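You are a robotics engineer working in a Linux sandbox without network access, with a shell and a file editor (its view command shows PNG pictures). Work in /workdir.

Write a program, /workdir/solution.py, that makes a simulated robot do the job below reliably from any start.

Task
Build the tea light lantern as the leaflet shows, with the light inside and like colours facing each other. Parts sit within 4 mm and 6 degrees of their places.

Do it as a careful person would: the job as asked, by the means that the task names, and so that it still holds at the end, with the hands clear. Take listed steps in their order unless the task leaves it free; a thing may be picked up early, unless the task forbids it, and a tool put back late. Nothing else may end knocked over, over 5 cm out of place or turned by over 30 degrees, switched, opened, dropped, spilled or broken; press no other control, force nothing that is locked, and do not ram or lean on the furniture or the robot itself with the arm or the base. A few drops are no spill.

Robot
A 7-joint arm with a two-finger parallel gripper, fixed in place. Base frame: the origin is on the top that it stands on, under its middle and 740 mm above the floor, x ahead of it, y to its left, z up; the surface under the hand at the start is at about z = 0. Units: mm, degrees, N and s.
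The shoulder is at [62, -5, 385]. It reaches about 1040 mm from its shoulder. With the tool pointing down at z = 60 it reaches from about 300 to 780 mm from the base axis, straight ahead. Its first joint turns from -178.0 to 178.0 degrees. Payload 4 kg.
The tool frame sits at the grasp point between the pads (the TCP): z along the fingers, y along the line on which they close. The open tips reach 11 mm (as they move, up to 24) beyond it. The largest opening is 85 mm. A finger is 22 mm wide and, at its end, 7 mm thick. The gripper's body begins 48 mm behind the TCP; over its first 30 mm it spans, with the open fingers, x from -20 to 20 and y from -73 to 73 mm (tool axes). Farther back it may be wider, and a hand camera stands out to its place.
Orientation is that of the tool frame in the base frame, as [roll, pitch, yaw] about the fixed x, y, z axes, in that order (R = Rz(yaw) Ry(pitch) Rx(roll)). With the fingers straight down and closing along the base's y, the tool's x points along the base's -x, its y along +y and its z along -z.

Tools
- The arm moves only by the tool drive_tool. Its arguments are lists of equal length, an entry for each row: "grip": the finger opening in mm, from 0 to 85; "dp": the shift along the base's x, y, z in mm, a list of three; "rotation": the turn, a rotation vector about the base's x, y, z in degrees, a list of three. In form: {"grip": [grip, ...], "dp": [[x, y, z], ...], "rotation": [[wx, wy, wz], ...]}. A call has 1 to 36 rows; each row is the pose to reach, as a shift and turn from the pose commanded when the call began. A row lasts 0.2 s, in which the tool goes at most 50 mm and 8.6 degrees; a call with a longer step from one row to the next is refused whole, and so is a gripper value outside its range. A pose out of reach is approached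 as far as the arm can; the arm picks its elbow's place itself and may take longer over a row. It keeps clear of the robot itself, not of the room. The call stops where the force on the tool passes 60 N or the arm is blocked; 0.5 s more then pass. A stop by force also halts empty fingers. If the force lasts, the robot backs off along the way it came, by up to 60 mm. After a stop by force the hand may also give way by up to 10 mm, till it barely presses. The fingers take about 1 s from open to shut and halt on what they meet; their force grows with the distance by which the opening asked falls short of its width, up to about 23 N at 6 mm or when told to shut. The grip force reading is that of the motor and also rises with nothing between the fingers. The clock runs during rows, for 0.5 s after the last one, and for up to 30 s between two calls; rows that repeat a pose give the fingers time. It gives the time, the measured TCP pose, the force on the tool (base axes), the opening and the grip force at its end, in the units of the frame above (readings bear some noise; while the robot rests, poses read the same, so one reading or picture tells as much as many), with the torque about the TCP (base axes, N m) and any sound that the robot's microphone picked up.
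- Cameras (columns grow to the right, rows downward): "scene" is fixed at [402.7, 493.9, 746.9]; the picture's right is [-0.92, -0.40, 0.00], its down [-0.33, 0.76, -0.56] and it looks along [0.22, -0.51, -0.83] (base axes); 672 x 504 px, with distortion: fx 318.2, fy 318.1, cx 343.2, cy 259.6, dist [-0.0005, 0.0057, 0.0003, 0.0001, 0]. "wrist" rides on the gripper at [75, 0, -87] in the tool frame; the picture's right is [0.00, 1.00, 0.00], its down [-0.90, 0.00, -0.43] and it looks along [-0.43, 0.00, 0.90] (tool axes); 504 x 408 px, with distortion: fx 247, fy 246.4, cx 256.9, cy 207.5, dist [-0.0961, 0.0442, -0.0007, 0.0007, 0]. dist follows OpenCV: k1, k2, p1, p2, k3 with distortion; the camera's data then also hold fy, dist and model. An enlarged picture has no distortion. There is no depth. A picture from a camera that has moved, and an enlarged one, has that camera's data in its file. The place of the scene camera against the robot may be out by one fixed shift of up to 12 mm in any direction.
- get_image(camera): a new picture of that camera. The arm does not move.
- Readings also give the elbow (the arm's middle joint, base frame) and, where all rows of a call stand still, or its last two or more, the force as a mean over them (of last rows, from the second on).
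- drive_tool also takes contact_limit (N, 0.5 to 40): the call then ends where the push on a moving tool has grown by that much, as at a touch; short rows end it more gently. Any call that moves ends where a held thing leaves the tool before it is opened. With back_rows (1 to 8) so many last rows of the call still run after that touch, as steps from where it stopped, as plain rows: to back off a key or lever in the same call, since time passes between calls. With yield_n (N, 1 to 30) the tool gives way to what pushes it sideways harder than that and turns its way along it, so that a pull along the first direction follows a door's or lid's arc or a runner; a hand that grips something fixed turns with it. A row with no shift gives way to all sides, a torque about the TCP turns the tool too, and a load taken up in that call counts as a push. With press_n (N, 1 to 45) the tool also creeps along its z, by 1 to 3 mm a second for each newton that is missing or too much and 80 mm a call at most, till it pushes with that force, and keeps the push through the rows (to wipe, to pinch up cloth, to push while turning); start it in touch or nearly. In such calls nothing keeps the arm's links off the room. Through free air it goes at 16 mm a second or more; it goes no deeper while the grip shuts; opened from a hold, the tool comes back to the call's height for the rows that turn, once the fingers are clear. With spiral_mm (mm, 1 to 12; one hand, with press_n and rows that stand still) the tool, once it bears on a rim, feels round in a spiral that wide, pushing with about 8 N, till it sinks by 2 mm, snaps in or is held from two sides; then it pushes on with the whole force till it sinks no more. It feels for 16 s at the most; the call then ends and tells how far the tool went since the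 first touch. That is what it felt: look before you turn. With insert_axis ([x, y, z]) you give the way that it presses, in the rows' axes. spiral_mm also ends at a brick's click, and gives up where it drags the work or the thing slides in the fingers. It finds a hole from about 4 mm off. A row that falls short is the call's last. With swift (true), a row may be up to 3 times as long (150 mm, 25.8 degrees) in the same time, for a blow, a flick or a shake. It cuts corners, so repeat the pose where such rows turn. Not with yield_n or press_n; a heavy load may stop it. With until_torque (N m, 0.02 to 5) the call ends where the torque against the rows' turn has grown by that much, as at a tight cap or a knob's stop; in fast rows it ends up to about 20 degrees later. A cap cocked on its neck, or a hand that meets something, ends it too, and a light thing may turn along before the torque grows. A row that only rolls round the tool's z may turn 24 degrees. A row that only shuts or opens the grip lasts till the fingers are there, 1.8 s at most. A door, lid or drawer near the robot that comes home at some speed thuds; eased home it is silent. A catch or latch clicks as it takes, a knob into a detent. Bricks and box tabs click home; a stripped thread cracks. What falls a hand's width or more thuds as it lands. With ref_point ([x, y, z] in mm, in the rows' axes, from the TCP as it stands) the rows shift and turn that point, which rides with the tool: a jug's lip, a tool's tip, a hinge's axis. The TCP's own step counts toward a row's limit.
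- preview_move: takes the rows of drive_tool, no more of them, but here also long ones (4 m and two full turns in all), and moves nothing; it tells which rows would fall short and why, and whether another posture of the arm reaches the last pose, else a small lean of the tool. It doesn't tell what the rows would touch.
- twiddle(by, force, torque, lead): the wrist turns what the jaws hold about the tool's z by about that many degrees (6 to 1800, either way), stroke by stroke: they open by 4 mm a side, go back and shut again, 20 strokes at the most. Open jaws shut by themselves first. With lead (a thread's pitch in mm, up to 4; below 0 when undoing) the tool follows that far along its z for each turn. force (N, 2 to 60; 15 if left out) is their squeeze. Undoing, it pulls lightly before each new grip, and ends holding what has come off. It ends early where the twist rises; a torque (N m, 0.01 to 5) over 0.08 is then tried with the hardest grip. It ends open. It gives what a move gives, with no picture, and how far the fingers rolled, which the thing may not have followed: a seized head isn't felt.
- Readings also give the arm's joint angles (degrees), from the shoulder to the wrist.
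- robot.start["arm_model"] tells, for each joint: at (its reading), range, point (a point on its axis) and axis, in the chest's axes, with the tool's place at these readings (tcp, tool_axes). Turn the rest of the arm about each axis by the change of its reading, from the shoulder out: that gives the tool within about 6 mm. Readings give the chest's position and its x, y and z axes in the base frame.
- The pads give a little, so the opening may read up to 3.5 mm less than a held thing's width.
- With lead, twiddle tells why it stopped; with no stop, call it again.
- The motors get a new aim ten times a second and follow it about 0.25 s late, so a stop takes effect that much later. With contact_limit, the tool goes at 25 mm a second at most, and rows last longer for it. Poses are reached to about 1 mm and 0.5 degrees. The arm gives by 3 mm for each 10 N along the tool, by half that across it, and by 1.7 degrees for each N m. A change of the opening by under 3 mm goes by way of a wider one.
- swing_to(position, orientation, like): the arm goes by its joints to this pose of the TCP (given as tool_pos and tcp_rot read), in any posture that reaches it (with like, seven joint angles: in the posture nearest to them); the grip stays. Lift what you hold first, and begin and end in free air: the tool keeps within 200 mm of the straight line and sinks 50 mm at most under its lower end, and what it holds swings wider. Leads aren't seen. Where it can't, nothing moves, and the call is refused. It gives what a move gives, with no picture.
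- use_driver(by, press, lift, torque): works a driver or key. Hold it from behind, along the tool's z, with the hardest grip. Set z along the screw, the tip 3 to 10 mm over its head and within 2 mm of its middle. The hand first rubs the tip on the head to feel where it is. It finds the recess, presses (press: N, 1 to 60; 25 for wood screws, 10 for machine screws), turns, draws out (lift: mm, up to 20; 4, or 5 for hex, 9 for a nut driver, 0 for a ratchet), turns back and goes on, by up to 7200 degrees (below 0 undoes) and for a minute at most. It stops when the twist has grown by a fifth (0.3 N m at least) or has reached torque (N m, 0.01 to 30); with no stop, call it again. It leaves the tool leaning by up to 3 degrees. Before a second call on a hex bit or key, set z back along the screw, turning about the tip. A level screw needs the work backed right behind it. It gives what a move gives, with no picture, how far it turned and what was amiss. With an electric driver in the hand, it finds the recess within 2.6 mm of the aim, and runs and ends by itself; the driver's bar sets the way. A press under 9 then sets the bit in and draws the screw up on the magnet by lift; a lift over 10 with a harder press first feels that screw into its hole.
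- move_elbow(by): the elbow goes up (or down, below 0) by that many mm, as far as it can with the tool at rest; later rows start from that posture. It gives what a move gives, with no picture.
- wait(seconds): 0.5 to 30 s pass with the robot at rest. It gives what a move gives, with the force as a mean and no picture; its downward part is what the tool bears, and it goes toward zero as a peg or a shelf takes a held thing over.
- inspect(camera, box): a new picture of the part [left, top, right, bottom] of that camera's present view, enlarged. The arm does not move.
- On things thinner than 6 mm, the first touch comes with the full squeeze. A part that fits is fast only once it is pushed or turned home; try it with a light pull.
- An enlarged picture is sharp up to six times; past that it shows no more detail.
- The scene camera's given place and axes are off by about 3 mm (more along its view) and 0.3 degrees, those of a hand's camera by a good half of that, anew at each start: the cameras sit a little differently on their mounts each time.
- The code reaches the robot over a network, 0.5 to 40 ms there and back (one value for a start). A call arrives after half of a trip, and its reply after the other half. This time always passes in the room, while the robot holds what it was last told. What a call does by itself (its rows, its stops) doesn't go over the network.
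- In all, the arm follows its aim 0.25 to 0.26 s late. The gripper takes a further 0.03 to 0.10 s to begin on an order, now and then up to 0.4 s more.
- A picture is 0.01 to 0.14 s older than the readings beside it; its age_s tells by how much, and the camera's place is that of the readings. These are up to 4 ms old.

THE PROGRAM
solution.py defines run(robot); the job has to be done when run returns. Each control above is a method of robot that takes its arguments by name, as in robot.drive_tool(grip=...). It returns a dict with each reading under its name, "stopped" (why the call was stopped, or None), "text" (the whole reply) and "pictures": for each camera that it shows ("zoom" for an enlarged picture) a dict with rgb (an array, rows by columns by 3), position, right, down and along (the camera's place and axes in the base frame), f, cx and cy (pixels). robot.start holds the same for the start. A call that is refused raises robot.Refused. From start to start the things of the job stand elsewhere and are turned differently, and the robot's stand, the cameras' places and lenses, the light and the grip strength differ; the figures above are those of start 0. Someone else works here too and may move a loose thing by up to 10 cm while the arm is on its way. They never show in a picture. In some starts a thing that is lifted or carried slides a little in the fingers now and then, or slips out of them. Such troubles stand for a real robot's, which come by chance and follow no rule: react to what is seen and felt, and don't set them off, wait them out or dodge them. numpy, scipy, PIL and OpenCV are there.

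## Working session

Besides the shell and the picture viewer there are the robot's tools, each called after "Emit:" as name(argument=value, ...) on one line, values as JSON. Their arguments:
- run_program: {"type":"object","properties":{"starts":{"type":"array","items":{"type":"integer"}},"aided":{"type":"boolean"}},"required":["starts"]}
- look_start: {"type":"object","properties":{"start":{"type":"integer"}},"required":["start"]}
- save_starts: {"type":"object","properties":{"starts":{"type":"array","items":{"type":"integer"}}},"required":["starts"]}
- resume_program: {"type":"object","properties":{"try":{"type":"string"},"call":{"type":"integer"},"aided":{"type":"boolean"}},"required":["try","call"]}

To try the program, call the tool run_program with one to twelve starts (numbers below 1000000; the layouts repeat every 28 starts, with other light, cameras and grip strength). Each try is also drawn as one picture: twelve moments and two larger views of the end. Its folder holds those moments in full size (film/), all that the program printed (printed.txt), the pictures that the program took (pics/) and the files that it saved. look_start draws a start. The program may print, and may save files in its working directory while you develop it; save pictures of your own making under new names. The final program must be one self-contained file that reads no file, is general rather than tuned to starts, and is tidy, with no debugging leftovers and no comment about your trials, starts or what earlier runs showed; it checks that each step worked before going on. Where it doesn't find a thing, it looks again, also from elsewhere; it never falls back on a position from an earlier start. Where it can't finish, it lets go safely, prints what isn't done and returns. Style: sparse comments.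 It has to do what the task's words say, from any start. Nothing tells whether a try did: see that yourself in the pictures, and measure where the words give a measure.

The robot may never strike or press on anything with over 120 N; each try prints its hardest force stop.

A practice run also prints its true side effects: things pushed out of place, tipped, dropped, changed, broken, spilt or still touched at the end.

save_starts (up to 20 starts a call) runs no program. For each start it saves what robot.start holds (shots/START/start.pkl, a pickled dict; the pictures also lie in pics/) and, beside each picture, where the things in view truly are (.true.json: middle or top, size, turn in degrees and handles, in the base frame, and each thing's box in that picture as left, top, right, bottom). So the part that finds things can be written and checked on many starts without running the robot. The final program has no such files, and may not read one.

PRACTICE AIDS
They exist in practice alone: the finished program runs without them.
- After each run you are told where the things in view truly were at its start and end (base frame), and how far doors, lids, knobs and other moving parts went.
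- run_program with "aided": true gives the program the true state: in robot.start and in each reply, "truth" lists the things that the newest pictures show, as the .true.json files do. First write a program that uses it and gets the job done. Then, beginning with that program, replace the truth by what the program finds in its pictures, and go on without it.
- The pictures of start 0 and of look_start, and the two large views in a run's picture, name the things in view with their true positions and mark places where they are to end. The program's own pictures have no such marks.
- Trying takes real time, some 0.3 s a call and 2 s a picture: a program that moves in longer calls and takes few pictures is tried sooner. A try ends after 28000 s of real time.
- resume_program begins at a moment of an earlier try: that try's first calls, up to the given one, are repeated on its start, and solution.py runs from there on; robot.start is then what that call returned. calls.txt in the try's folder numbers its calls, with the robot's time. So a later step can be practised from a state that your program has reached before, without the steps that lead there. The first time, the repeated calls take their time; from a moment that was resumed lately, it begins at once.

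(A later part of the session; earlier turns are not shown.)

Emit:
run_program(starts=[0,1,8,9], aided=true)

```text
start 0: the program ran to its end; ended at 515 s after 392 calls; force stops 0; side effects: none; picture: runs/012_start0/film.png
truly, at the start (base frame, mm): battery tea light middle [124.0, 325.0, 19.0], turned -51.0 degrees; grooved lantern post middle [375.0, 235.0, 70.0], turned -180.0 degrees; grooved lantern post middle [322.0, 235.0, 70.0], turned -180.0 degrees; grooved lantern post middle [269.0, 235.0, 70.0], turned -180.0 degrees; grooved lantern post middle [216.0, 235.0, 70.0], turned -180.0 degrees; red window panel middle [625.0, 230.0, 58.0], turned 90.0 degrees; blue window panel middle [675.0, 230.0, 58.0], turned 90.0 degrees; red window panel middle [725.0, 230.0, 58.0], turned 90.0 degrees; blue window panel middle [775.0, 230.0, 58.0], turned 90.0 degrees; stepped lantern roof middle [755.0, 369.0, 33.0], turned -56.0 degrees
truly, at the end (base frame, mm): grooved lantern post middle [542.0, 307.0, 74.0], turned 178.0 degrees; grooved lantern post middle [458.0, 308.0, 74.0], turned -91.0 degrees; red window panel middle [501.0, 307.0, 82.0], turned -1.0 degrees; stepped lantern roof middle [501.0, 266.0, 149.0], turned -90.0 degrees; marble lantern plinth middle [500.0, 265.0, 23.0], turned -1.0 degrees; black project board middle [500.0, 290.0, 15.0], turned 0.0 degrees; lantern leaflet middle [504.0, 565.0, 133.0], turned 1.0 degrees
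 roof gauge<take q 0.98 [753.46 369.58  77.84] yaw 32.9 tilt 0.7 moved [-0.69  0.02  0.08] ERR [-0.54 -0.42  0.84] -56.0 0
# carry 497.1
    500.9 travel [499.19 264.57 219.71] err [-0.09  1.03  0.59] F [-0.6, -0.9, -1.6] g 20.3  [ 37  30   3 110  14  22 -32] el [229 124 747]  
  @89 500.9 roof gauge<carry q 0.98 [499.76 266.43 184.31] yaw -0.0 tilt 0.4 moved [-0.41 -0.12 -2.01] ERR [-1.24  0.43  0.31] -89.0 1
# lower 500.9
    502.9 follow [499.6  263.58 197.13] err [-0.5   0.12 -0.73] F [-0.1, -0.8, -0.7] g 20.3 5 [ 40  32   6 112  15  18 -35] el [236 138 742]  
    503.8 follow [499.69 264.11 197.92] err [-0.99  0.69 -0.32] F [0.2, 0.2, -0.2] g 20.3 5 [ 40  32   6 112  15  18 -35] el [237 139 742]  
    504.8 follow [500.03 263.99 197.98] err [-1.33  0.71 -0.48] F [0.1, 0.3, -0.1] g 20.3 5 [ 40  32   6 112  15  18 -35] el [237 139 742]  
    505.7 follow [500.36 263.93 198.11] err [-1.66  0.77 -0.61] F [0.7, 0.5, -1.3] g 20.3 5 [ 40  32   6 112  15  18 -35] el [237 139 742]  
    506.6 follow [500.69 263.87 198.24] err [-1.99  0.83 -0.74] F [0.5, 0.1, 0.5] g 20.3 5 [ 40  32   6 112  15  18 -35] el [237 139 742]  
    507.6 follow [501.03 263.81 198.37] err [-1.83  0.09 -1.07] F [0.4, 0.3, -1.4] g 20.3 5 [ 39  32   6 112  15  18 -35] el [240 138 739]  
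    508.5 follow [501.06 264.23 198.61] err [-1.86 -0.33 -1.31] F [0.3, 0.8, -0.1] g 20.3 5 [ 39  32   6 112  15  18 -35] el [240 138 739]  
    510.9 follow [501.06 264.23 186.61] err [-1.66  0.87 -0.31] F [0.0, 0.2, -0.1] g 20.3 4 [ 40  34   6 112  15  16 -35] el [240 148 735]  
  @90 510.9 roof gauge<lower q 0.99 [500.71 266.02 150.2 ] yaw -1.1 tilt 0.3 moved [ 0.23  0.18 -0.12] ERR [-0.29  0.02  0.2 ] -90.0 1
    512.4 grip [501.06 264.23 186.61] err [-1.66  0.97 -0.31] F [-0.05, 0.21, -0.05] g 35.4  [ 40  34   6 112  15  16 -35] el [240 148 735]  
    513.7 follow [501.06 264.23 266.61] err [-1.16  0.77 -0.11] F [-0.4, 0.1, -0.5] g 35.4  [ 37  25   3 107  13  30 -32] el [204 104 766]  
# seated roof 513.7
  @91 513.7 plinth see_plinth<seated q 0.00 [500.41 265.28  23.73] yaw 178.9 tilt 0.0 moved [ 0. -0.  0.] ERR [0.41 0.28 0.73] -1.0 0
  @92 513.7 roof see<seated q 0.97 [500.69 266.59 149.45] yaw -0.8 tilt 1.2 moved [ 0.29  1.32 -0.27] ERR [-0.31  0.59  0.45] -90.0 0
The lantern is built.
# leave 513.7
    515.1 follow [501.06 264.23 280.11] err [-1.16  0.47 -0.71] F [-0.7, 0.3, 0.0] g 35.4  [ 37  24   2 106  12  32 -31] el [201 100 771]

start 1: the program ran to its end; ended at 179 s after 134 calls; force stops 0; side effects: none; picture: runs/012_start1/film.png
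truly, at the start (base frame, mm): battery tea light middle [764.0, 170.0, 27.0], turned -100.0 degrees; grooved lantern post middle [675.0, 215.0, 70.0], turned 0.0 degrees; grooved lantern post middle [728.0, 215.0, 70.0], turned 0.0 degrees; grooved lantern post middle [781.0, 215.0, 70.0], turned 0.0 degrees; grooved lantern post middle [834.0, 215.0, 70.0], turned 0.0 degrees; red window panel middle [425.0, 220.0, 58.0], turned -90.0 degrees; blue window panel middle [375.0, 220.0, 58.0], turned -90.0 degrees; red window panel middle [325.0, 220.0, 58.0], turned -90.0 degrees; blue window panel middle [275.0, 220.0, 58.0], turned -90.0 degrees; stepped lantern roof middle [365.0, 85.0, 33.0], turned -180.0 degrees; lantern leaflet middle [625.0, -112.0, 133.0], turned 178.0 degrees; marble lantern plinth middle [550.0, 185.0, 23.0], turned -180.0 degrees; black project board middle [550.0, 160.0, 15.0], turned -180.0 degrees
truly, at the end (base frame, mm): battery tea light middle [550.0, 184.0, 51.0], turned -144.0 degrees; grooved lantern post middle [508.0, 226.0, 74.0], turned -90.0 degrees; grooved lantern post middle [728.0, 215.0, 70.0], turned 0.0 degrees; grooved lantern post middle [781.0, 215.0, 70.0], turned 0.0 degrees; grooved lantern post middle [834.0, 215.0, 70.0], turned 0.0 degrees; red window panel middle [425.0, 220.0, 58.0], turned -90.0 degrees; blue window panel middle [375.0, 220.0, 58.0], turned -90.0 degrees; red window panel middle [325.0, 220.0, 58.0], turned -90.0 degrees; blue window panel middle [275.0, 220.0, 58.0], turned -90.0 degrees; stepped lantern roof middle [365.0, 85.0, 33.0], turned -180.0 degrees; marble lantern plinth middle [550.0, 185.0, 23.0], turned -180.0 degrees; black project board middle [550.0, 160.0, 15.0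], turned -180.0 degrees; lantern leaflet middle [625.0, -112.0, 133.0], turned 178.0 degrees
. 0.] F [-0.3, 0.4, -0.6] g 18.3  [ -14   80 -112   66  -90 -100  176] el [ 455 -116  466] SHORT ['out of reach, approached as far as the arm can: row 1 (row 1: joint 7 at its end (1 is at the shoulder); short by 11.0 mm and 0.0 degrees)']
Stopped: the hand found no way. Not in place: post, post, post, red panel, blue panel, red panel, blue panel, roof.
# leave 156.9
# put_back 156.9
# carry 156.9
    159.9 travel [781.3  215.31 242.53] err [0.7  0.09 0.97] F [-0.3, 0.4, -0.8] g 18.3  [   4   80 -101   36  -78  -93  140] el [475  16 458]  
    165.2 travel [781.3  215.31 152.53] err [ 2.1  -1.01  1.17] F [0.0, -0.6, -0.6] g 18.3  [  10   68  -28   43 -145  -60  147] el [447  63 540]  
  @20 165.2 post gauge<carry q 0.89 [783.19 214.5  115.73] yaw -0.4 tilt 0.4 moved [0.05 0.58 0.14] ERR [ 0.19 -0.5  -0.27] 0.0 0
# lower 165.2
    167.3 follow [779.14 215.77 127.23] err [ 0.86 -0.37  1.77] F [-0.1, 0.4, 0.5] g 18.3 5 [  10   70  -28   45 -144  -57  145] el [450  64 534]  
    168.2 follow [779.99 215.51 126.87] err [ 1.01 -0.61  0.83] F [-1.0, 0.4, 0.6] g 18.3 5 [  10   70  -28   44 -144  -59  146] el [450  64 529]  
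    169.1 follow [779.97 215.24 127.29] err [ 1.03 -0.24  1.81] F [0.3, 0.4, 0.2] g 18.3 5 [  10   70  -28   45 -144  -57  146] el [450  61 534]  
    170.0 follow [780.22 215.23 126.87] err [ 0.98 -0.33  1.73] F [0.7, 0.7, -1.2] g 18.3 5 [  10   70  -28   44 -144  -59  146] el [448  62 529]  
    171.0 follow [780.14 214.96 126.75] err [ 1.06 -0.26  1.85] F [-0.5, -0.6, 0.1] g 18.3 5 [  10   70  -28   45 -144  -58  145] el [448  61 533]  
    173.3 follow [780.14 214.96 114.75] err [0.56 0.24 1.35] F [0.6, 0.3, 0.0] g 18.3 4 [  10   71  -28   45 -143  -56  145] el [451  60 526]  
    174.6 follow [780.14 214.96 104.05] err [0.86 0.34 3.35] F [-1.0, -0.8, 3.5] g 18.3 7 [  10   72  -28   45 -143  -56  145] el [452  64 522]  
  @21 174.6 post gauge<lower q 0.87 [780.65 214.98  69.37] yaw -0.4 tilt 0.2 moved [-0.08 -0.45 -0.06] ERR [-0.35 -0.02 -0.63] 0.0 0
    176.2 grip [780.14 214.96 104.05] err [1.16 0.14 1.05] F [0.16, -0.06, 0.54] g 33.9  [  10   72  -28   45 -143  -56  145] el [455  63 520]  
    177.5 follow [780.14 214.96 184.05] err [ 0.36 -1.26 -0.15] F [0.6, -0.1, 0.3] g 33.9  [  10   66  -28   43 -146  -63  147] el [437  63 557]  
    179.0 follow [780.14 214.96 280.15] err [ 0.96 -1.46  0.15] F [0.5, 0.1, 0.3] g 33.9  [  11   62  -31   32 -146  -76  151] el [426  64 583]

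start 8: the program ran to its end; ended at 423 s after 328 calls; force stops 0; side effects: none; picture: runs/012_start8/film.png
truly, at the start (base frame, mm): battery tea light middle [31.0, -418.0, 27.0], turned -25.0 degrees; grooved lantern post middle [215.0, -575.0, 70.0], turned -90.0 degrees; grooved lantern post middle [215.0, -628.0, 70.0], turned -90.0 degrees; grooved lantern post middle [215.0, -681.0, 70.0], turned -90.0 degrees; grooved lantern post middle [215.0, -734.0, 70.0], turned -90.0 degrees; red window panel middle [220.0, -325.0, 58.0], turned -180.0 degrees; blue window panel middle [220.0, -275.0, 58.0], turned -180.0 degrees; red window panel middle [220.0, -225.0, 58.0], turned -180.0 degrees; blue window panel middle [220.0, -175.0, 58.0], turned -180.0 degrees; stepped lantern roof middle [87.0, -230.0, 33.0], turned -33.0 degrees; marble lantern plinth middle [185.0, -450.0, 23.0], turned 90.0 degrees; black project board middle [160.0, -450.0, 15.0], turned 90.0 degrees
truly, at the end (base frame, mm): grooved lantern post middle [226.0, -492.0, 74.0], turned 90.0 degrees; grooved lantern post middle [142.0, -492.0, 74.0], turned 0.0 degrees; blue window panel middle [183.0, -492.0, 82.0], turned 180.0 degrees; stepped lantern roof middle [184.0, -450.0, 149.0], turned 0.0 degrees; marble lantern plinth middle [184.0, -450.0, 23.0], turned 90.0 degrees; black project board middle [160.0, -450.0, 15.0], turned 90.0 degrees; lantern leaflet middle [-111.0, -434.0, 133.0], turned 91.0 degrees
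0.1, 0.7] g 44.7 5 [-90  45  -2 138 -17   8  -2] el [  54 -294  685]  
# grasp [  86.32 -231.21   65.14 -107.78    0.33    9.83] [ 184.72 -451.24  181.3   -75.18    0.     10.  ]
# take roof 405.2
    407.0 grip [  87.72 -231.13   66.64] err [-1.02 -0.27 -0.74] F [0.09, 0.0, 0.12] g 20.0  [-90  45  -2 138 -17   8  -2] el [  54 -295  686]  
    408.7 follow [  87.72 -231.13  111.64] err [-0.32 -0.07  0.56] F [0.1, -0.3, -0.1] g 20.0  [-87  35   2 138 -16  18  -4] el [  67 -244  731]  
  @68 408.7 roof gauge<take q 0.99 [  87.76 -230.24   78.83] yaw 57.3 tilt 0.3 moved [-0.02  0.35 -0.35] ERR [-0.24 -0.24 -0.17] -33.0 0
# carry 408.7
    412.3 travel [ 184.92 -451.59  218.4 ] err [ 0.28 -2.31 -2.  ] F [0.2, 0.5, 0.4] g 20.0  [-73  40   2  86  -2  64   1] el [ 131 -261  707]  
  @69 412.3 roof gauge<carry q 1.00 [ 184.56 -453.04  183.24] yaw 89.7 tilt 0.2 moved [-0.22 -0.03  0.21] ERR [-0.44 -0.04  0.24] 0.0 0
# lower 412.3
    414.2 follow [ 184.92 -449.    196.2 ] err [-0.02 -1.2  -2.2 ] F [0.2, -0.8, -0.8] g 20.0 5 [-73  42   2  88  -2  60   1] el [ 135 -268  702]  
    415.2 follow [ 185.04 -449.88  196.32] err [-0.74 -0.92 -1.92] F [-0.4, -0.2, 0.2] g 20.0 5 [-74  42   2  88  -2  61   2] el [ 134 -271  699]  
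    416.1 follow [ 185.71 -450.26  196.19] err [-0.51 -1.44 -0.89] F [0.0, -0.2, -1.2] g 20.0 5 [-73  42   3  87  -2  61   0] el [ 137 -269  697]  
    418.5 follow [ 185.71 -450.26  184.19] err [-1.31 -0.94  0.11] F [1.1, 0.3, -0.8] g 20.0 4 [-73  43   3  88  -2  60   1] el [ 137 -275  693]  
  @70 418.5 roof gauge<lower q 1.00 [ 183.75 -450.32  150.88] yaw 89.6 tilt 0.4 moved [ 0.17 -0.23 -0.27] ERR [-0.25 -0.32 -0.12] 0.0 1
    420.1 grip [ 185.71 -450.26  184.19] err [-1.31 -1.04  0.21] F [0.03, -0.13, 0.06] g 35.4  [-73  43   3  88  -2  60   1] el [ 137 -275  693]  
    421.4 follow [ 185.71 -450.26  264.19] err [-1.51 -1.04 -0.39] F [-0.1, 0.5, 0.2] g 35.4  [-74  36   2  83  -1  71   0] el [ 122 -239  724]  
# seated roof 421.4
  @71 421.4 plinth see_plinth<seated q 0.30 [ 184.47 -452.51   23.04] yaw -90.1 tilt 0.0 moved [-0.06 -1.98 -0.  ] ERR [ 0.47 -2.51  0.04] 90.0 0
  @72 421.4 roof see<seated q 1.00 [ 183.97 -449.96  148.78] yaw 89.9 tilt 0.2 moved [-0.57  0.58 -0.26] ERR [-0.03  0.04 -0.22] 0.0 0
The lantern is built.
# leave 421.4
    422.8 follow [ 185.71 -450.26  280.39] err [-2.41 -1.24  0.61] F [-0.1, 0.3, -0.7] g 35.4  [-74  35   2  82  -1  73   0] el [ 121 -236  730]

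start 9: the program ran to its end; ended at 421 s after 322 calls; force stops 0; side effects: none; picture: runs/012_start9/film.png
truly, at the start (base frame, mm): battery tea light middle [573.0, 360.0, 25.0], turned -68.0 degrees; grooved lantern post middle [675.0, 265.0, 70.0], turned 0.0 degrees; grooved lantern post middle [728.0, 265.0, 70.0], turned 0.0 degrees; grooved lantern post middle [781.0, 265.0, 70.0], turned 0.0 degrees; grooved lantern post middle [834.0, 265.0, 70.0], turned 0.0 degrees; red window panel middle [425.0, 270.0, 58.0], turned -90.0 degrees; blue window panel middle [375.0, 270.0, 58.0], turned -90.0 degrees; red window panel middle [325.0, 270.0, 58.0], turned -90.0 degrees; blue window panel middle [275.0, 270.0, 58.0], turned -90.0 degrees; stepped lantern roof middle [319.0, 150.0, 33.0], turned 9.0 degrees; lantern leaflet middle [629.0, -61.0, 133.0], turned 179.0 degrees; marble lantern plinth middle [550.0, 235.0, 23.0], turned -180.0 degrees; black project board middle [550.0, 210.0, 15.0], turned -180.0 degrees
truly, at the end (base frame, mm): grooved lantern post middle [507.0, 277.0, 74.0], turned -90.0 degrees; grooved lantern post middle [591.0, 277.0, 74.0], turned 180.0 degrees; grooved lantern post middle [507.0, 193.0, 74.0], turned 0.0 degrees; red window panel middle [550.0, 277.0, 82.0], turned 180.0 degrees; blue window panel middle [507.0, 234.0, 82.0], turned -90.0 degrees; stepped lantern roof middle [549.0, 234.0, 149.0], turned 0.0 degrees; marble lantern plinth middle [550.0, 235.0, 23.0], turned 180.0 degrees; black project board middle [550.0, 210.0, 15.0], turned -180.0 degrees; lantern leaflet middle [629.0, -61.0, 133.0], turned 179.0 degrees
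  [ 13  37 -10 129 -10  12  15] el [302  48 720]  
  @76 403.6 roof gauge<take q 1.00 [370.72 161.34  83.61] yaw 10.6 tilt 8.3 moved [ 0.24  0.23 -0.17] ERR [-0.28  0.34 -0.39] 11.0 8
# carry 403.6
    406.6 travel [548.68 234.72 217.49] err [-0.08 -0.92 -1.09] F [-1.1, -0.3, -0.9] g 20.2  [28 41  4 82 -2 56 -9] el [308 125 700]  
  @77 406.6 roof gauge<carry q 0.97 [548.92 233.62 184.32] yaw 0.3 tilt 0.3 moved [-0.36 -0.22  0.28] ERR [-0.08 -0.38  0.32] 0.0 0
# lower 406.6
    408.6 follow [549.01 235.85 194.3 ] err [-1.31 -0.55 -0.8 ] F [-0.1, 0.5, 0.5] g 20.2 5 [28 43  4 84 -3 52 -9] el [318 130 693]  
    409.5 follow [549.83 235.71 194.12] err [-1.53 -0.61  0.08] F [-0.4, -0.3, -0.2] g 20.2 5 [ 28  43   4  83  -2  53 -10] el [315 131 691]  
    410.4 follow [550.13 235.51 193.53] err [-1.03  0.19  0.27] F [-0.4, 0.4, -0.8] g 20.2 5 [27 43  3 84 -3 53 -9] el [317 129 693]  
    411.3 follow [549.95 235.24 193.18] err [-0.85  0.46  0.32] F [-0.6, 0.4, -0.4] g 20.2 5 [28 43  3 84 -3 52 -9] el [318 130 693]  
    412.2 follow [549.92 234.85 193.  ] err [-0.22 -0.05  0.3 ] F [0.1, -1.3, -0.7] g 20.2 5 [28 44  4 83 -2 53 -9] el [318 130 690]  
    413.2 follow [549.38 234.84 192.94] err [-0.78  1.06 -0.04] F [1.2, 0.0, -0.9] g 20.2 5 [ 28  43   4  83  -2  53 -10] el [319 129 690]  
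    414.1 follow [549.49 234.16 193.12] err [-1.09 -0.06  0.68] F [-0.6, -1.1, -0.3] g 20.2 5 [28 43  3 84 -3 52 -9] el [316 129 692]  
    416.4 follow [549.49 234.16 181.12] err [-1.09 -0.36  0.18] F [-0.4, 0.2, 0.1] g 20.2 4 [28 44  3 85 -3 51 -9] el [324 131 686]  
  @78 416.4 roof gauge<lower q 1.00 [548.77 233.77 149.16] yaw -0.2 tilt 0.2 moved [-0.07 -0.05 -0.06] ERR [-0.23 -0.23  0.16] 0.0 0
    417.8 grip [549.49 234.16 181.12] err [-1.09 -0.36  0.18] F [-0.05, 0.32, -0.14] g 36.2  [28 44  3 85 -3 51 -9] el [319 131 687]  
    419.1 follow [549.49 234.16 261.12] err [-1.09 -2.86 -0.32] F [-0.3, 0.3, 0.3] g 36.2  [27 38  4 80 -2 62 -9] el [294 112 718]  
# seated roof 419.1
  @79 419.1 plinth see_plinth<seated q 0.00 [550.36 234.9   23.12] yaw -0.3 tilt 0.0 moved [ 1.05  0.03 -0.  ] ERR [ 0.36 -0.1   0.12] 180.0 0
  @80 419.1 roof see<seated q 0.98 [548.7  233.85 149.09] yaw -0.3 tilt 0.4 moved [-0.62 -1.02 -0.03] ERR [-0.3  -0.15  0.09] 0.0 0
The lantern is built.
# leave 419.1
    420.6 follow [549.49 234.16 280.32] err [-0.09 -1.76 -1.02] F [-0.7, -0.7, -0.2] g 36.2  [27 37  4 78 -2 64 -9] el [286 110 719]
```

```bash
cd /workdir; cut -c1-230 runs/012_start1/printed.txt | head -130
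```

```text
# find_kit None
    2.6 travel [520.1  76.2 380. ] err [0.  1.  0.4] F [0.2, -0.2, 0.8] g 85.0  [-19  30 -46  81  22  78  89] el [252 -72 752]  
    5.1 travel [520.1  76.2 380. ] err [0.  0.7 0. ] F [0.4, -0.2, -0.6] g 85.0  [ -6  25 -24  82  10  76  91] el [232 -28 767]  
    7.5 travel [555. 180. 350.] err [-1.3  3.6  0.3] F [-0.7, -0.3, -0.6] g 85.0  [ 10  34 -19  73  11  76  62] el [288  31 738]  
# confirm_kit 7.5
  @0 7.5 plinth confirm_kit<g q 1.00 [551.38 184.3   24.45] yaw -0.1 tilt 0.0 moved [-0.62  1.3   1.45] ERR [ 1.38 -0.7   1.45] -180.0 0
# calibrate 7.5
    10.7 travel [553.67 181.59 305.79] err [-0.27  1.01  0.81] F [-0.5, 0.0, 0.7] g 85.0  [17 34 -6 78  4 68 12] el [290  62 734]  
    12.6 travel [552.34 183.17 261.58] err [-0.24  0.23  0.42] F [0.0, -0.3, -0.5] g 85.0  [ 25  37   8  82  -5  62 -36] el [288  99 720]  
    14.3 travel [551.39 184.31 230.  ] err [-0.89 -0.01  0.8 ] F [-0.5, 0.2, -0.6] g 85.0  [ 32  39  19  85 -14  58 -68] el [294 136 711]  
    16.4 travel [607.57 205.38 190.  ] err [-0.97 -1.18 -0.5 ] F [0.9, -0.7, 0.5] g 85.0  [ 18  59   3  52  -9  83 -24] el [407 106 601]  
    17.2 travel [607.57 205.38 190.  ] err [-0.97 -1.28 -0.2 ] F [0.2, -0.11, 0.08] g 85.0  [ 18  59   3  52  -9  83 -23] el [407 106 601]  
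    19.5 travel [507.69 167.92 190.  ] err [-0.89  0.38 -0.5 ] F [-0.3, 0.0, 0.4] g 85.0  [  9  33 -12 109   5  28  22] el [285  27 736]  
    20.4 travel [495.21 163.24 190.  ] err [-0.11  0.66 -0.8 ] F [-0.5, -0.4, -0.9] g 85.0  [  1  33 -19 114   4  23  30] el [286  -1 739]  
    22.6 travel [551.39 184.31 130.  ] err [ 1.51  0.29 -0.2 ] F [0.0, 0.2, -0.3] g 85.0  [  6  51 -26  88  28  47  69] el [387  28 650]  
    24.8 travel [551.39 184.31 130.  ] err [ 0.11 -0.21 -0.1 ] F [-0.11, -0.04, 0.14] g 85.0  [15 48 -9 89  9 43 83] el [364  79 667]  
    27.1 travel [551.39 184.31 130.  ] err [ 0.11 -0.51  0.  ] F [-0.2, 0.3, 0.5] g 85.0  [24 48  7 90 -8 44 34] el [345 124 669]  
    29.2 travel [551.39 184.31 130.  ] err [0.21 0.39 0.5 ] F [0.2, -0.3, 0.1] g 85.0  [ 34  49  24  90 -25  46 -15] el [326 174 657]  
    31.3 travel [551.39 184.31 130.  ] err [-0.69  0.29 -0.5 ] F [0.2, -0.7, 0.0] g 85.0  [ 42  52  38  91 -39  51 -59] el [309 218 641]  
# kit [550.13 185.02   0.03] -0.17120106723134743 [ 0.57 -1.2   0.97  0.   -0.26 -0.02]
# read_panels 32.9
    35.6 travel [470.93 198.83 200.81] err [-1.03 -0.13 -1.21] F [0.7, -0.9, -1.7] g 85.0  [ 27  34   2 102  -2  44 -30] el [268  98 731]  
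    38.0 travel [390.47 213.35 271.62] err [ 0.43 -0.15  0.28] F [-0.7, -0.4, 0.8] g 85.0  [ 20  22 -16 108   8  52  18] el [207  49 778]  
    39.5 travel [350.24 220.62 307.03] err [-0.04 -0.22  0.07] F [-0.6, -1.3, -0.7] g 85.0  [ 17  16 -26 109   8  56  44] el [172  26 789]  
# search roof 39.5
    41.5 travel [550.13 185.02 350.03] err [-0.43  0.98 -1.63] F [0.6, 0.1, 0.0] g 85.0  [  9  34 -21  73  12  75  60] el [290  29 737]  
  @1 41.5 roof see<<genexpr> q 1.00 [365.36  85.83  33.3 ] yaw -0.2 tilt 0.3 moved [3.23 4.81 0.3 ] ERR [0.36 0.83 0.3 ] -180.0 0
# search tea light 41.5
    46.4 travel [550.13 185.02 350.03] err [-0.23  0.98 -1.33] F [0.07, 0.04, -0.63] g 85.0  [  9  34 -21  73  12  75  60] el [290  28 735]  
  @2 46.4 tea light see<<genexpr> q 0.93 [764.63 169.15  26.84] yaw 0.0 tilt 0.2 moved [-2.5   1.14  3.84] ERR [ 0.63 -0.85 -0.16] -100.0 0
# fit tea light 46.4
# approach tea light 46.4
    54.3 travel [762.76 162.28 120.28] err [-0.06 -1.78  0.92] F [0.3, 0.0, -0.6] g 60.1  [-13  72 -32  53  -5  50  82] el [448 -96 519]  
  @3 55.9 tea light see<approach q 0.94 [764.   170.1   27.83] yaw 0.0 tilt 3.2 moved [-0.61  0.9   1.  ] ERR [-0.    0.1   0.83] -100.0 0
    59.2 follow [763.11 164.89  84.68] err [ 0.29 -0.19  0.42] F [-1.0, 0.1, 0.8] g 60.1 5 [ -7  73 -16  53 -24  50  93] el [455 -53 509]  
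    60.1 follow [762.97 164.17  85.41] err [ 0.43  0.43 -0.31] F [-1.0, -0.3, 0.2] g 60.1 5 [ -7  73 -16  53 -24  50  93] el [455 -53 509]  
    61.1 follow [762.82 163.51  86.13] err [ 0.88 -0.01  0.27] F [0.0, -0.4, 0.3] g 60.1 5 [ -7  73 -16  53 -24  50  93] el [458 -53 512]  
    63.8 follow [762.82 163.51  38.13] err [-0.22 -0.01 -0.13] F [0.3, 0.5, 0.9] g 60.1 5 [ -6  77 -16  51 -26  48  96] el [467 -52 478]  
  @4 63.8 tea light see<approach q 0.93 [764.   170.13  27.22] yaw 0.0 tilt 1.5 moved [-1.01 -0.29 -0.64] ERR [0.   0.13 0.22] -100.0 0
    65.5 follow [762.67 163.07  36.73] err [ 0.13  0.33 -0.33] F [-0.2, -0.5, 0.2] g 60.1 5 [ -6  78 -16  51 -26  47  96] el [466 -53 477]  
    66.4 follow [762.39 162.7   36.29] err [-0.59 -0.5   0.11] F [0.5, -0.7, -0.1] g 60.1 5 [ -7  78 -16  52 -26  47  96] el [468 -53 478]  
    67.3 follow [762.72 163.04  35.84] err [-0.12  0.46 -0.54] F [-0.3, -0.9, 0.3] g 60.1 5 [ -6  78 -16  51 -26  47  96] el [465 -49 476]  
    68.2 follow [762.57 162.6   36.06] err [ 0.43 -0.    0.14] F [0.1, -0.3, -0.6] g 60.1 5 [ -7  78 -16  51 -26  48  96] el [468 -54 477]  
# grasp [762.35 162.77  35.67  75.    -0.   -35.  ] [543.91 181.45  59.47  29.83  -0.   -35.  ]
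# take tea light 68.2
    70.2 grip [762.57 162.6   36.06] err [-0.07  0.3   0.44] F [0.05, -0.05, 0.04] g 37.4  [ -7  78 -16  51 -26  47  96] el [468 -54 477]  
    72.0 follow [762.57 162.6   81.06] err [-0.37 -0.   -0.06] F [-0.1, 0.3, -0.2] g 37.4  [ -7  73 -16  53 -26  50  94] el [460 -50 512]  
  @5 72.0 tea light gauge<take q 0.86 [764.43 170.34  71.94] yaw -0.1 tilt 0.9 moved [0.39 0.98 0.22] ERR [ 0.43  0.34 -0.06] -100.0 0
# carry 72.0
    75.5 travel [494.  127.2 112.4] err [0. 0. 0.] F [-0.6, -0.2, -2.0] g 37.4  [-31  55 -36 118 -32  10 115] el [ 346 -182  633] STOP stopped in row 10: the arm was blocked (upper arm on somethi 
    76.6 follow [494.  127.2 152.4] err [0.6 1.6 0.1] F [0.5, 0.3, 0.7] g 37.4  [-31  48 -36 118 -32  16 112] el [ 324 -167  669]  
    81.1 travel [542.95 181.18  94.  ] err [0.45 0.82 1.6 ] F [0.0, 0.0, 0.0] g 37.4  [  24   49   11  128 -156   35  166] el [353 126 659]  
    81.8 travel [542.95 181.18  94.  ] err [0.25 0.82 1.3 ] F [-0.13, -0.01, -0.33] g 37.4  [  24   49   11  128 -156   35  166] el [355 130 659]  
  @6 81.8 tea light gauge<carry q 0.86 [550.79 185.7   84.26] yaw -44.9 tilt 0.7 moved [ 0.37 -0.14 -2.1 ] ERR [ 0.79 -0.3  -1.74] -145.0 1
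# lower 81.8
    84.2 follow [542.39 180.51  70.86] err [-0.59  1.19  1.14] F [-0.3, -0.5, -0.8] g 37.4 5 [  26   53   13  127 -156   38  164] el [368 143 635]  
    85.2 follow [542.94 180.24  70.95] err [0.36 1.56 1.15] F [-0.5, -0.4, -0.6] g 37.4 5 [  27   54   15  127 -153   39  162] el [365 147 635]  
    86.1 follow [542.55 180.03  71.  ] err [1.55 1.37 1.9 ] F [-0.2, 0.0, 0.2] g 37.4 5 [  28   53   16  126 -152   38  160] el [361 152 638]  
    87.0 follow [541.64 179.97  70.53] err [0.96 1.03 0.77] F [0.2, 0.5, 0.5] g 37.4 5 [  30   54   18  127 -152   40  158] el [358 164 630]  
    89.0 follow [541.64 179.97  63.2 ] err [0.86 0.63 0.  ] F [-0.9, -0.3, 1.3] g 37.4 4 [  36   57   27  127 -147   45  149] el [357 204 606] STOP stopped in row 7: the force on the tool changed by as much a 
  @7 89.0 tea light gauge<lower q 0.84 [550.13 184.46  53.29] yaw -45.3 tilt 0.7 moved [0.11 0.19 1.19] ERR [ 0.13  0.46 -0.71] -145.0 1
    91.2 grip [541.64 179.97  63.2 ] err [0.76 0.73 0.  ] F [-0.16, 0.14, 0.32] g 54.6  [  36   57   27  127 -147   45  149] el [357 204 606]  
    92.5 follow [541.64 179.97 143.2 ] err [1.46 1.23 0.9 ] F [-0.2, -0.5, -0.2] g 54.6  [  35   43   26  128 -137   33  144] el [301 158 691]  
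# seated tea light 92.5
  @8 92.5 plinth see_plinth<seated q 1.00 [550.16 185.23  23.07] yaw -0.1 tilt 0.0 moved [0.03 0.21 0.04] ERR [0.16 0.23 0.07] 180.0 0
  @9 92.5 tea light see<seated q 0.96 [549.89 184.26  51.4 ] yaw -45.1 tilt 3.1 moved [-0.27 -0.96  0.33] ERR [-0.11  0.26  0.4 ] -144.0 0
# fit post 92.5
# approach post 92.5
    97.9 travel [675.22 214.64 192.03] err [-0.22  2.66 -1.13] F [0.6, 0.8, 0.1] g 40.4  [   9   61  -28   51 -154  -73  148] el [420  54 589]  
  @10 97.9 post see<approach q 0.97 [675.08 214.93  69.87] yaw -0.1 tilt 0.1 moved [-0.14  0.28  0.35] ERR [ 0.08 -0.07 -0.13] 0.0 0
    100.4 follow [675.43 212.22 158.5 ] err [ 0.47  1.18 -0.  ] F [0.0, 0.0, -0.2] g 40.4 5 [   8   64  -32   53 -150  -70  146] el [432  42 575]  
    101.3 follow [675.01 213.11 157.83] err [0.69 1.19 0.27] F [-0.2, -0.7, 0.3] g 40.4 5 [   8   64  -32   53 -150  -70  146] el [434  42 576]  
    102.2 follow [674.71 213.46 157.4 ] err [ 0.79  1.94 -0.3 ] F [0.0, 1.3, 0.5] g 40.4 5 [   8   64  -31   53 -150  -70  145] el [434  47 574]  
    105.0 follow [674.64 213.49 109.4 ] err [0.56 1.61 0.4 ] F [-0.6, -0.1, 0.2] g 40.4 5 [   8   67  -31   55 -148  -65  144] el [445  43 548]  
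  @11 105.0 post see<approach q 0.86 [674.79 214.91  69.22] yaw -0.2 tilt 0.1 moved [-0.29 -0.02 -0.66] ERR [-0.21 -0.09 -0.78] 0.0 0
    106.2 follow [674.18 213.22 106.31] err [0.72 1.08 0.29] F [0.1, 0.0, -0.5] g 40.4 5 [   8   68  -31   55 -148  -64  144] el [445  46 546]  
# grasp [674.73 214.83 106.72  -0.17   0.12  -0.08] [508.23 227.29 111.07 -90.09   0.     0.  ]
# take post 106.2
    107.7 grip [674.18 213.22 106.31] err [0.62 1.18 0.19] F [0.11, 0.2, -0.11] g 17.8  [   8   68  -31   55 -148  -64  144] el [445  46 546]  
    109.4 follow [674.18 213.22 151.31] err [1.02 2.18 0.99] F [0.4, -0.1, 0.5] g 17.8  [   8   64  -32   54 -149  -69  145] el [435  42 570]  
  @12 109.4 post gauge<take q 0.80 [675.42 215.44 115.61] yaw -0.1 tilt 0.3 moved [0.24 0.1  0.59] ERR [-0.58  0.44  0.61] 0.0 0
# carry 109.4
    113.7 travel [577.43 221.48 211.31] err [1.17 1.02 1.69] F [-0.3, 0.9, 0.8] g 17.8  [   8   48  -29   76 -156  -62   87] el [369  36 668]  
    117.2 travel [508.33 227.38 155.27] err [ 0.47  1.22 -0.47] F [0.5, -0.3, -0.1] g 17.8  [  11   47  -26   92 -155  -48   43] el [359  55 673]  
  @13 118.6 post gauge<carry q 0.94 [508.33 228.72 117.18] yaw -90.0 tilt 0.4 moved [-0.02  0.24 -1.03] ERR [ 0.33  0.72 -0.82] -90.0 1
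# lower 118.6
    120.7 follow [507.98 225.87 132.65] err [1.22 1.53 0.05] F [0.3, 0.4, 0.0] g 17.8 5 [  20   46  -10   94 -169  -42   54] el [343 100 679]  
    121.6 follow [507.36 225.76 132.41] err [0.94 1.44 0.19] F [0.1, 0.5, -0.1] g 17.8 5 [  20   46  -11   94 -168  -42   53] el [348  96 678]  
    124.0 follow [507.36 225.76 120.41] err [1.44 0.74 0.09] F [-0.1, 0.6, 0.5] g 17.8 4 [  12   49  -23   94 -154  -42   42] el [373  62 662]  
    125.3 follow [507.36 225.76 109.2 ] err [0.34 0.74 1.3 ] F [0.6, -0.2, 3.0] g 17.8 7 [  13   50  -23   94 -153  -41   41] el [374  66 653]  
  @14 125.3 post gauge<lower q 0.89 [507.68 226.7   73.17] yaw -90.1 tilt 0.3 moved [-0.05  0.24  0.39] ERR [-0.32  0.7  -0.83] -90.0 0
    126.7 grip [507.36 225.76 109.2 ] err [0.24 0.74 0.2 ] F [0.1, -0.14, 0.55] g 34.2  [  13   50  -23   94 -153  -41   41] el [376  69 657]  
    128.0 follow [507.36 225.76 189.2 ] err [ 1.64  0.34 -0.2 ] F [-0.2, 0.0, -0.3] g 34.2  [  10   43  -28   91 -156  -52   43] el [343  44 692]  
# seated post 128.0
  @15 128.0 plinth see_plinth<seated q 0.96 [550.05 184.49  23.06] yaw 0.1 tilt 0.0 moved [-0.12 -0.74 -0.01] ERR [ 0.05 -0.51  0.06] -180.0 0
  @16 128.0 post see<seated q 1.00 [507.79 226.49  73.22] yaw -90.3 tilt 0.2 moved [-0.21  0.05 -0.35] ERR [-0.21  0.49 -0.78] -90.0 0
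# fit post 128.0
# approach post 128.0
    132.4 travel [667.11 219.09 190.85] err [ 0.19  1.61 -0.65] F [1.0, -0.1, -0.1] g 40.1  [  12   57  -28   62 -146  -65  100] el [406  66 618]  
    135.4 travel [781.22 214.33 192.03] err [ 1.48  0.67 -0.23] F [0.8, 0.0, -0.2] g 40.1  [  11   65  -27   42 -147  -63  148] el [436  65 562]  
  @17 135.4 post see<approach q 0.95 [780.82 214.87  69.77] yaw -0.2 tilt 0.3 moved [-0.4   0.55  0.24] ERR [-0.18 -0.13 -0.23] 0.0 0
    137.8 follow [779.71 214.   157.51] err [1.79 1.2  0.19] F [-0.3, -0.1, 0.3] g 40.1 5 [  11   67  -25   44 -148  -59  148] el [441  68 550]  
    138.8 follow [779.52 213.67 157.25] err [1.08 1.53 0.15] F [0.4, -0.6, -1.0] g 40.1 5 [  11   67  -25   45 -148  -59  148] el [440  64 549]  
    139.7 follow [779.88 213.35 157.18] err [2.02 0.95 0.32] F [0.0, 0.0, 0.1] g 40.1 5 [  11   67  -25   44 -148  -59  148] el [444  66 550]  
    140.6 follow [779.45 213.57 157.04] err [1.45 0.93 0.26] F [0.1, -0.1, -0.5] g 40.1 5 [  11   67  -25   44 -148  -59  148] el [444  69 550]  
    143.3 follow [779.25 213.68 109.04] err [1.85 1.32 0.96] F [0.4, -0.3, 0.0] g 40.1 5 [  11   71  -25   46 -146  -55  146] el [451  70 527]  
  @18 143.3 post see<approach q 0.90 [780.9  214.81  69.43] yaw -0.2 tilt 0.1 moved [ 0.08 -0.06 -0.34] ERR [-0.1  -0.19 -0.57] 0.0 0
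    144.6 follow [778.99 213.43 105.97] err [1.91 1.67 1.23] F [0.4, 0.3, 0.4] g 40.1 5 [  11   71  -25   46 -146  -55  146] el [449  66 524]  
# grasp [780.84 214.75 106.93  -0.22   0.09 -15.09] [592.1  142.54 111.06  90.07   0.   -15.  ]
# take post 144.6
    146.1 grip [778.99 213.43 105.97] err [2.01 1.67 1.33] F [-0.02, 0.0, 0.26] g 18.3  [  11   71  -25   46 -146  -55  146] el [449  66 524]  
    147.8 follow [778.99 213.43 150.97] err [ 1.61  1.47 -0.27] F [0.5, 0.4, -0.7] g 18.3  [  11   68  -25   45 -147  -58  147] el [443  67 548]  
  @19 147.8 post gauge<take q 0.87 [780.48 214.46 112.59] yaw -0.1 tilt 0.5 moved [-0.02 -0.51 -0.24] ERR [-0.52 -0.54 -0.41] 0.0 0
# carry 147.8
    151.4 travel [677.6 175.7 270.4] err [0. 0. 0.] F [-0.3, -0.7, -0.4] g 18.3  [ -16   80 -107   68  -92  -95  175] el [ 454 -122  461] SHORT ['out of reach, approached as far as the arm can: row 10 (row 10: joint 7 at its end (
    152.2 follow [677.1 174.3 284. ] err [0. 0. 0.] F [0.0, -0.4, -0.4] g 18.3  [ -14   83 -115   67  -85 -101  176] el [ 461 -111  440] SHORT ['out of reach, approached as far as the arm can: row 1 (row 1: joint 7 at its end (1 i
    153.8 travel [676.1 174.5 283.3] err [0. 0. 0.] F [0.8, -0.3, -0.3] g 18.3  [ -14   82 -113   67  -87 -100  175] el [ 459 -116  445] SHORT ['out of reach, approached as far as the arm can: row 1 (row 1: joint 7 at its end (1 i
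    154.6 follow [676.4 171.8 292.1] err [0. 0. 0.] F [-1.0, -0.8, -0.1] g 18.3  [ -15   80 -110   67  -90  -98  175] el [ 454 -119  464] SHORT ['out of reach, approached as far as the arm can: row 1 (row 1: joint 7 at its end (1 
    156.1 travel [675.3 172.3 290.9] err [0. 0. 0.] F [0.5, -0.8, -1.0] g 18.3  [ -14   82 -114   67  -87 -101  175] el [ 458 -113  451] SHORT ['out of reach, approached as far as the arm can: row 1 (row 1: joint 7 at its end (1 i
    156.9 follow [674.9 171.5 300.2] err [0. 0. 0.] F [-0.3, 0.4, -0.6] g 18.3  [ -14   80 -112   66  -90 -100  176] el [ 455 -116  466] SHORT ['out of reach, approached as far as the arm can: row 1 (row 1: joint 7 at its end (1 i
Stopped: the hand found no way. Not in place: post, post, post, red panel, blue panel, red panel, blue panel, roof.
# leave 156.9
# put_back 156.9
# carry 156.9
    159.9 travel [781.3  215.31 242.53] err [0.7  0.09 0.97] F [-0.3, 0.4, -0.8] g 18.3  [   4   80 -101   36  -78  -93  140] el [475  16 458]  
    165.2 travel [781.3  215.31 152.53] err [ 2.1  -1.01  1.17] F [0.0, -0.6, -0.6] g 18.3  [  10   68  -28   43 -145  -60  147] el [447  63 540]  
  @20 165.2 post gauge<carry q 0.89 [783.19 214.5  115.73] yaw -0.4 tilt 0.4 moved [0.05 0.58 0.14] ERR [ 0.19 -0.5  -0.27] 0.0 0
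# lower 165.2
    167.3 follow [779.14 215.77 127.23] err [ 0.86 -0.37  1.77] F [-0.1, 0.4, 0.5] g 18.3 5 [  10   70  -28   45 -144  -57  145] el [450  64 534]  
    168.2 follow [779.99 215.51 126.87] err [ 1.01 -0.61  0.83] F [-1.0, 0.4, 0.6] g 18.3 5 [  10   70  -28   44 -144  -59  146] el [450  64 529]  
```

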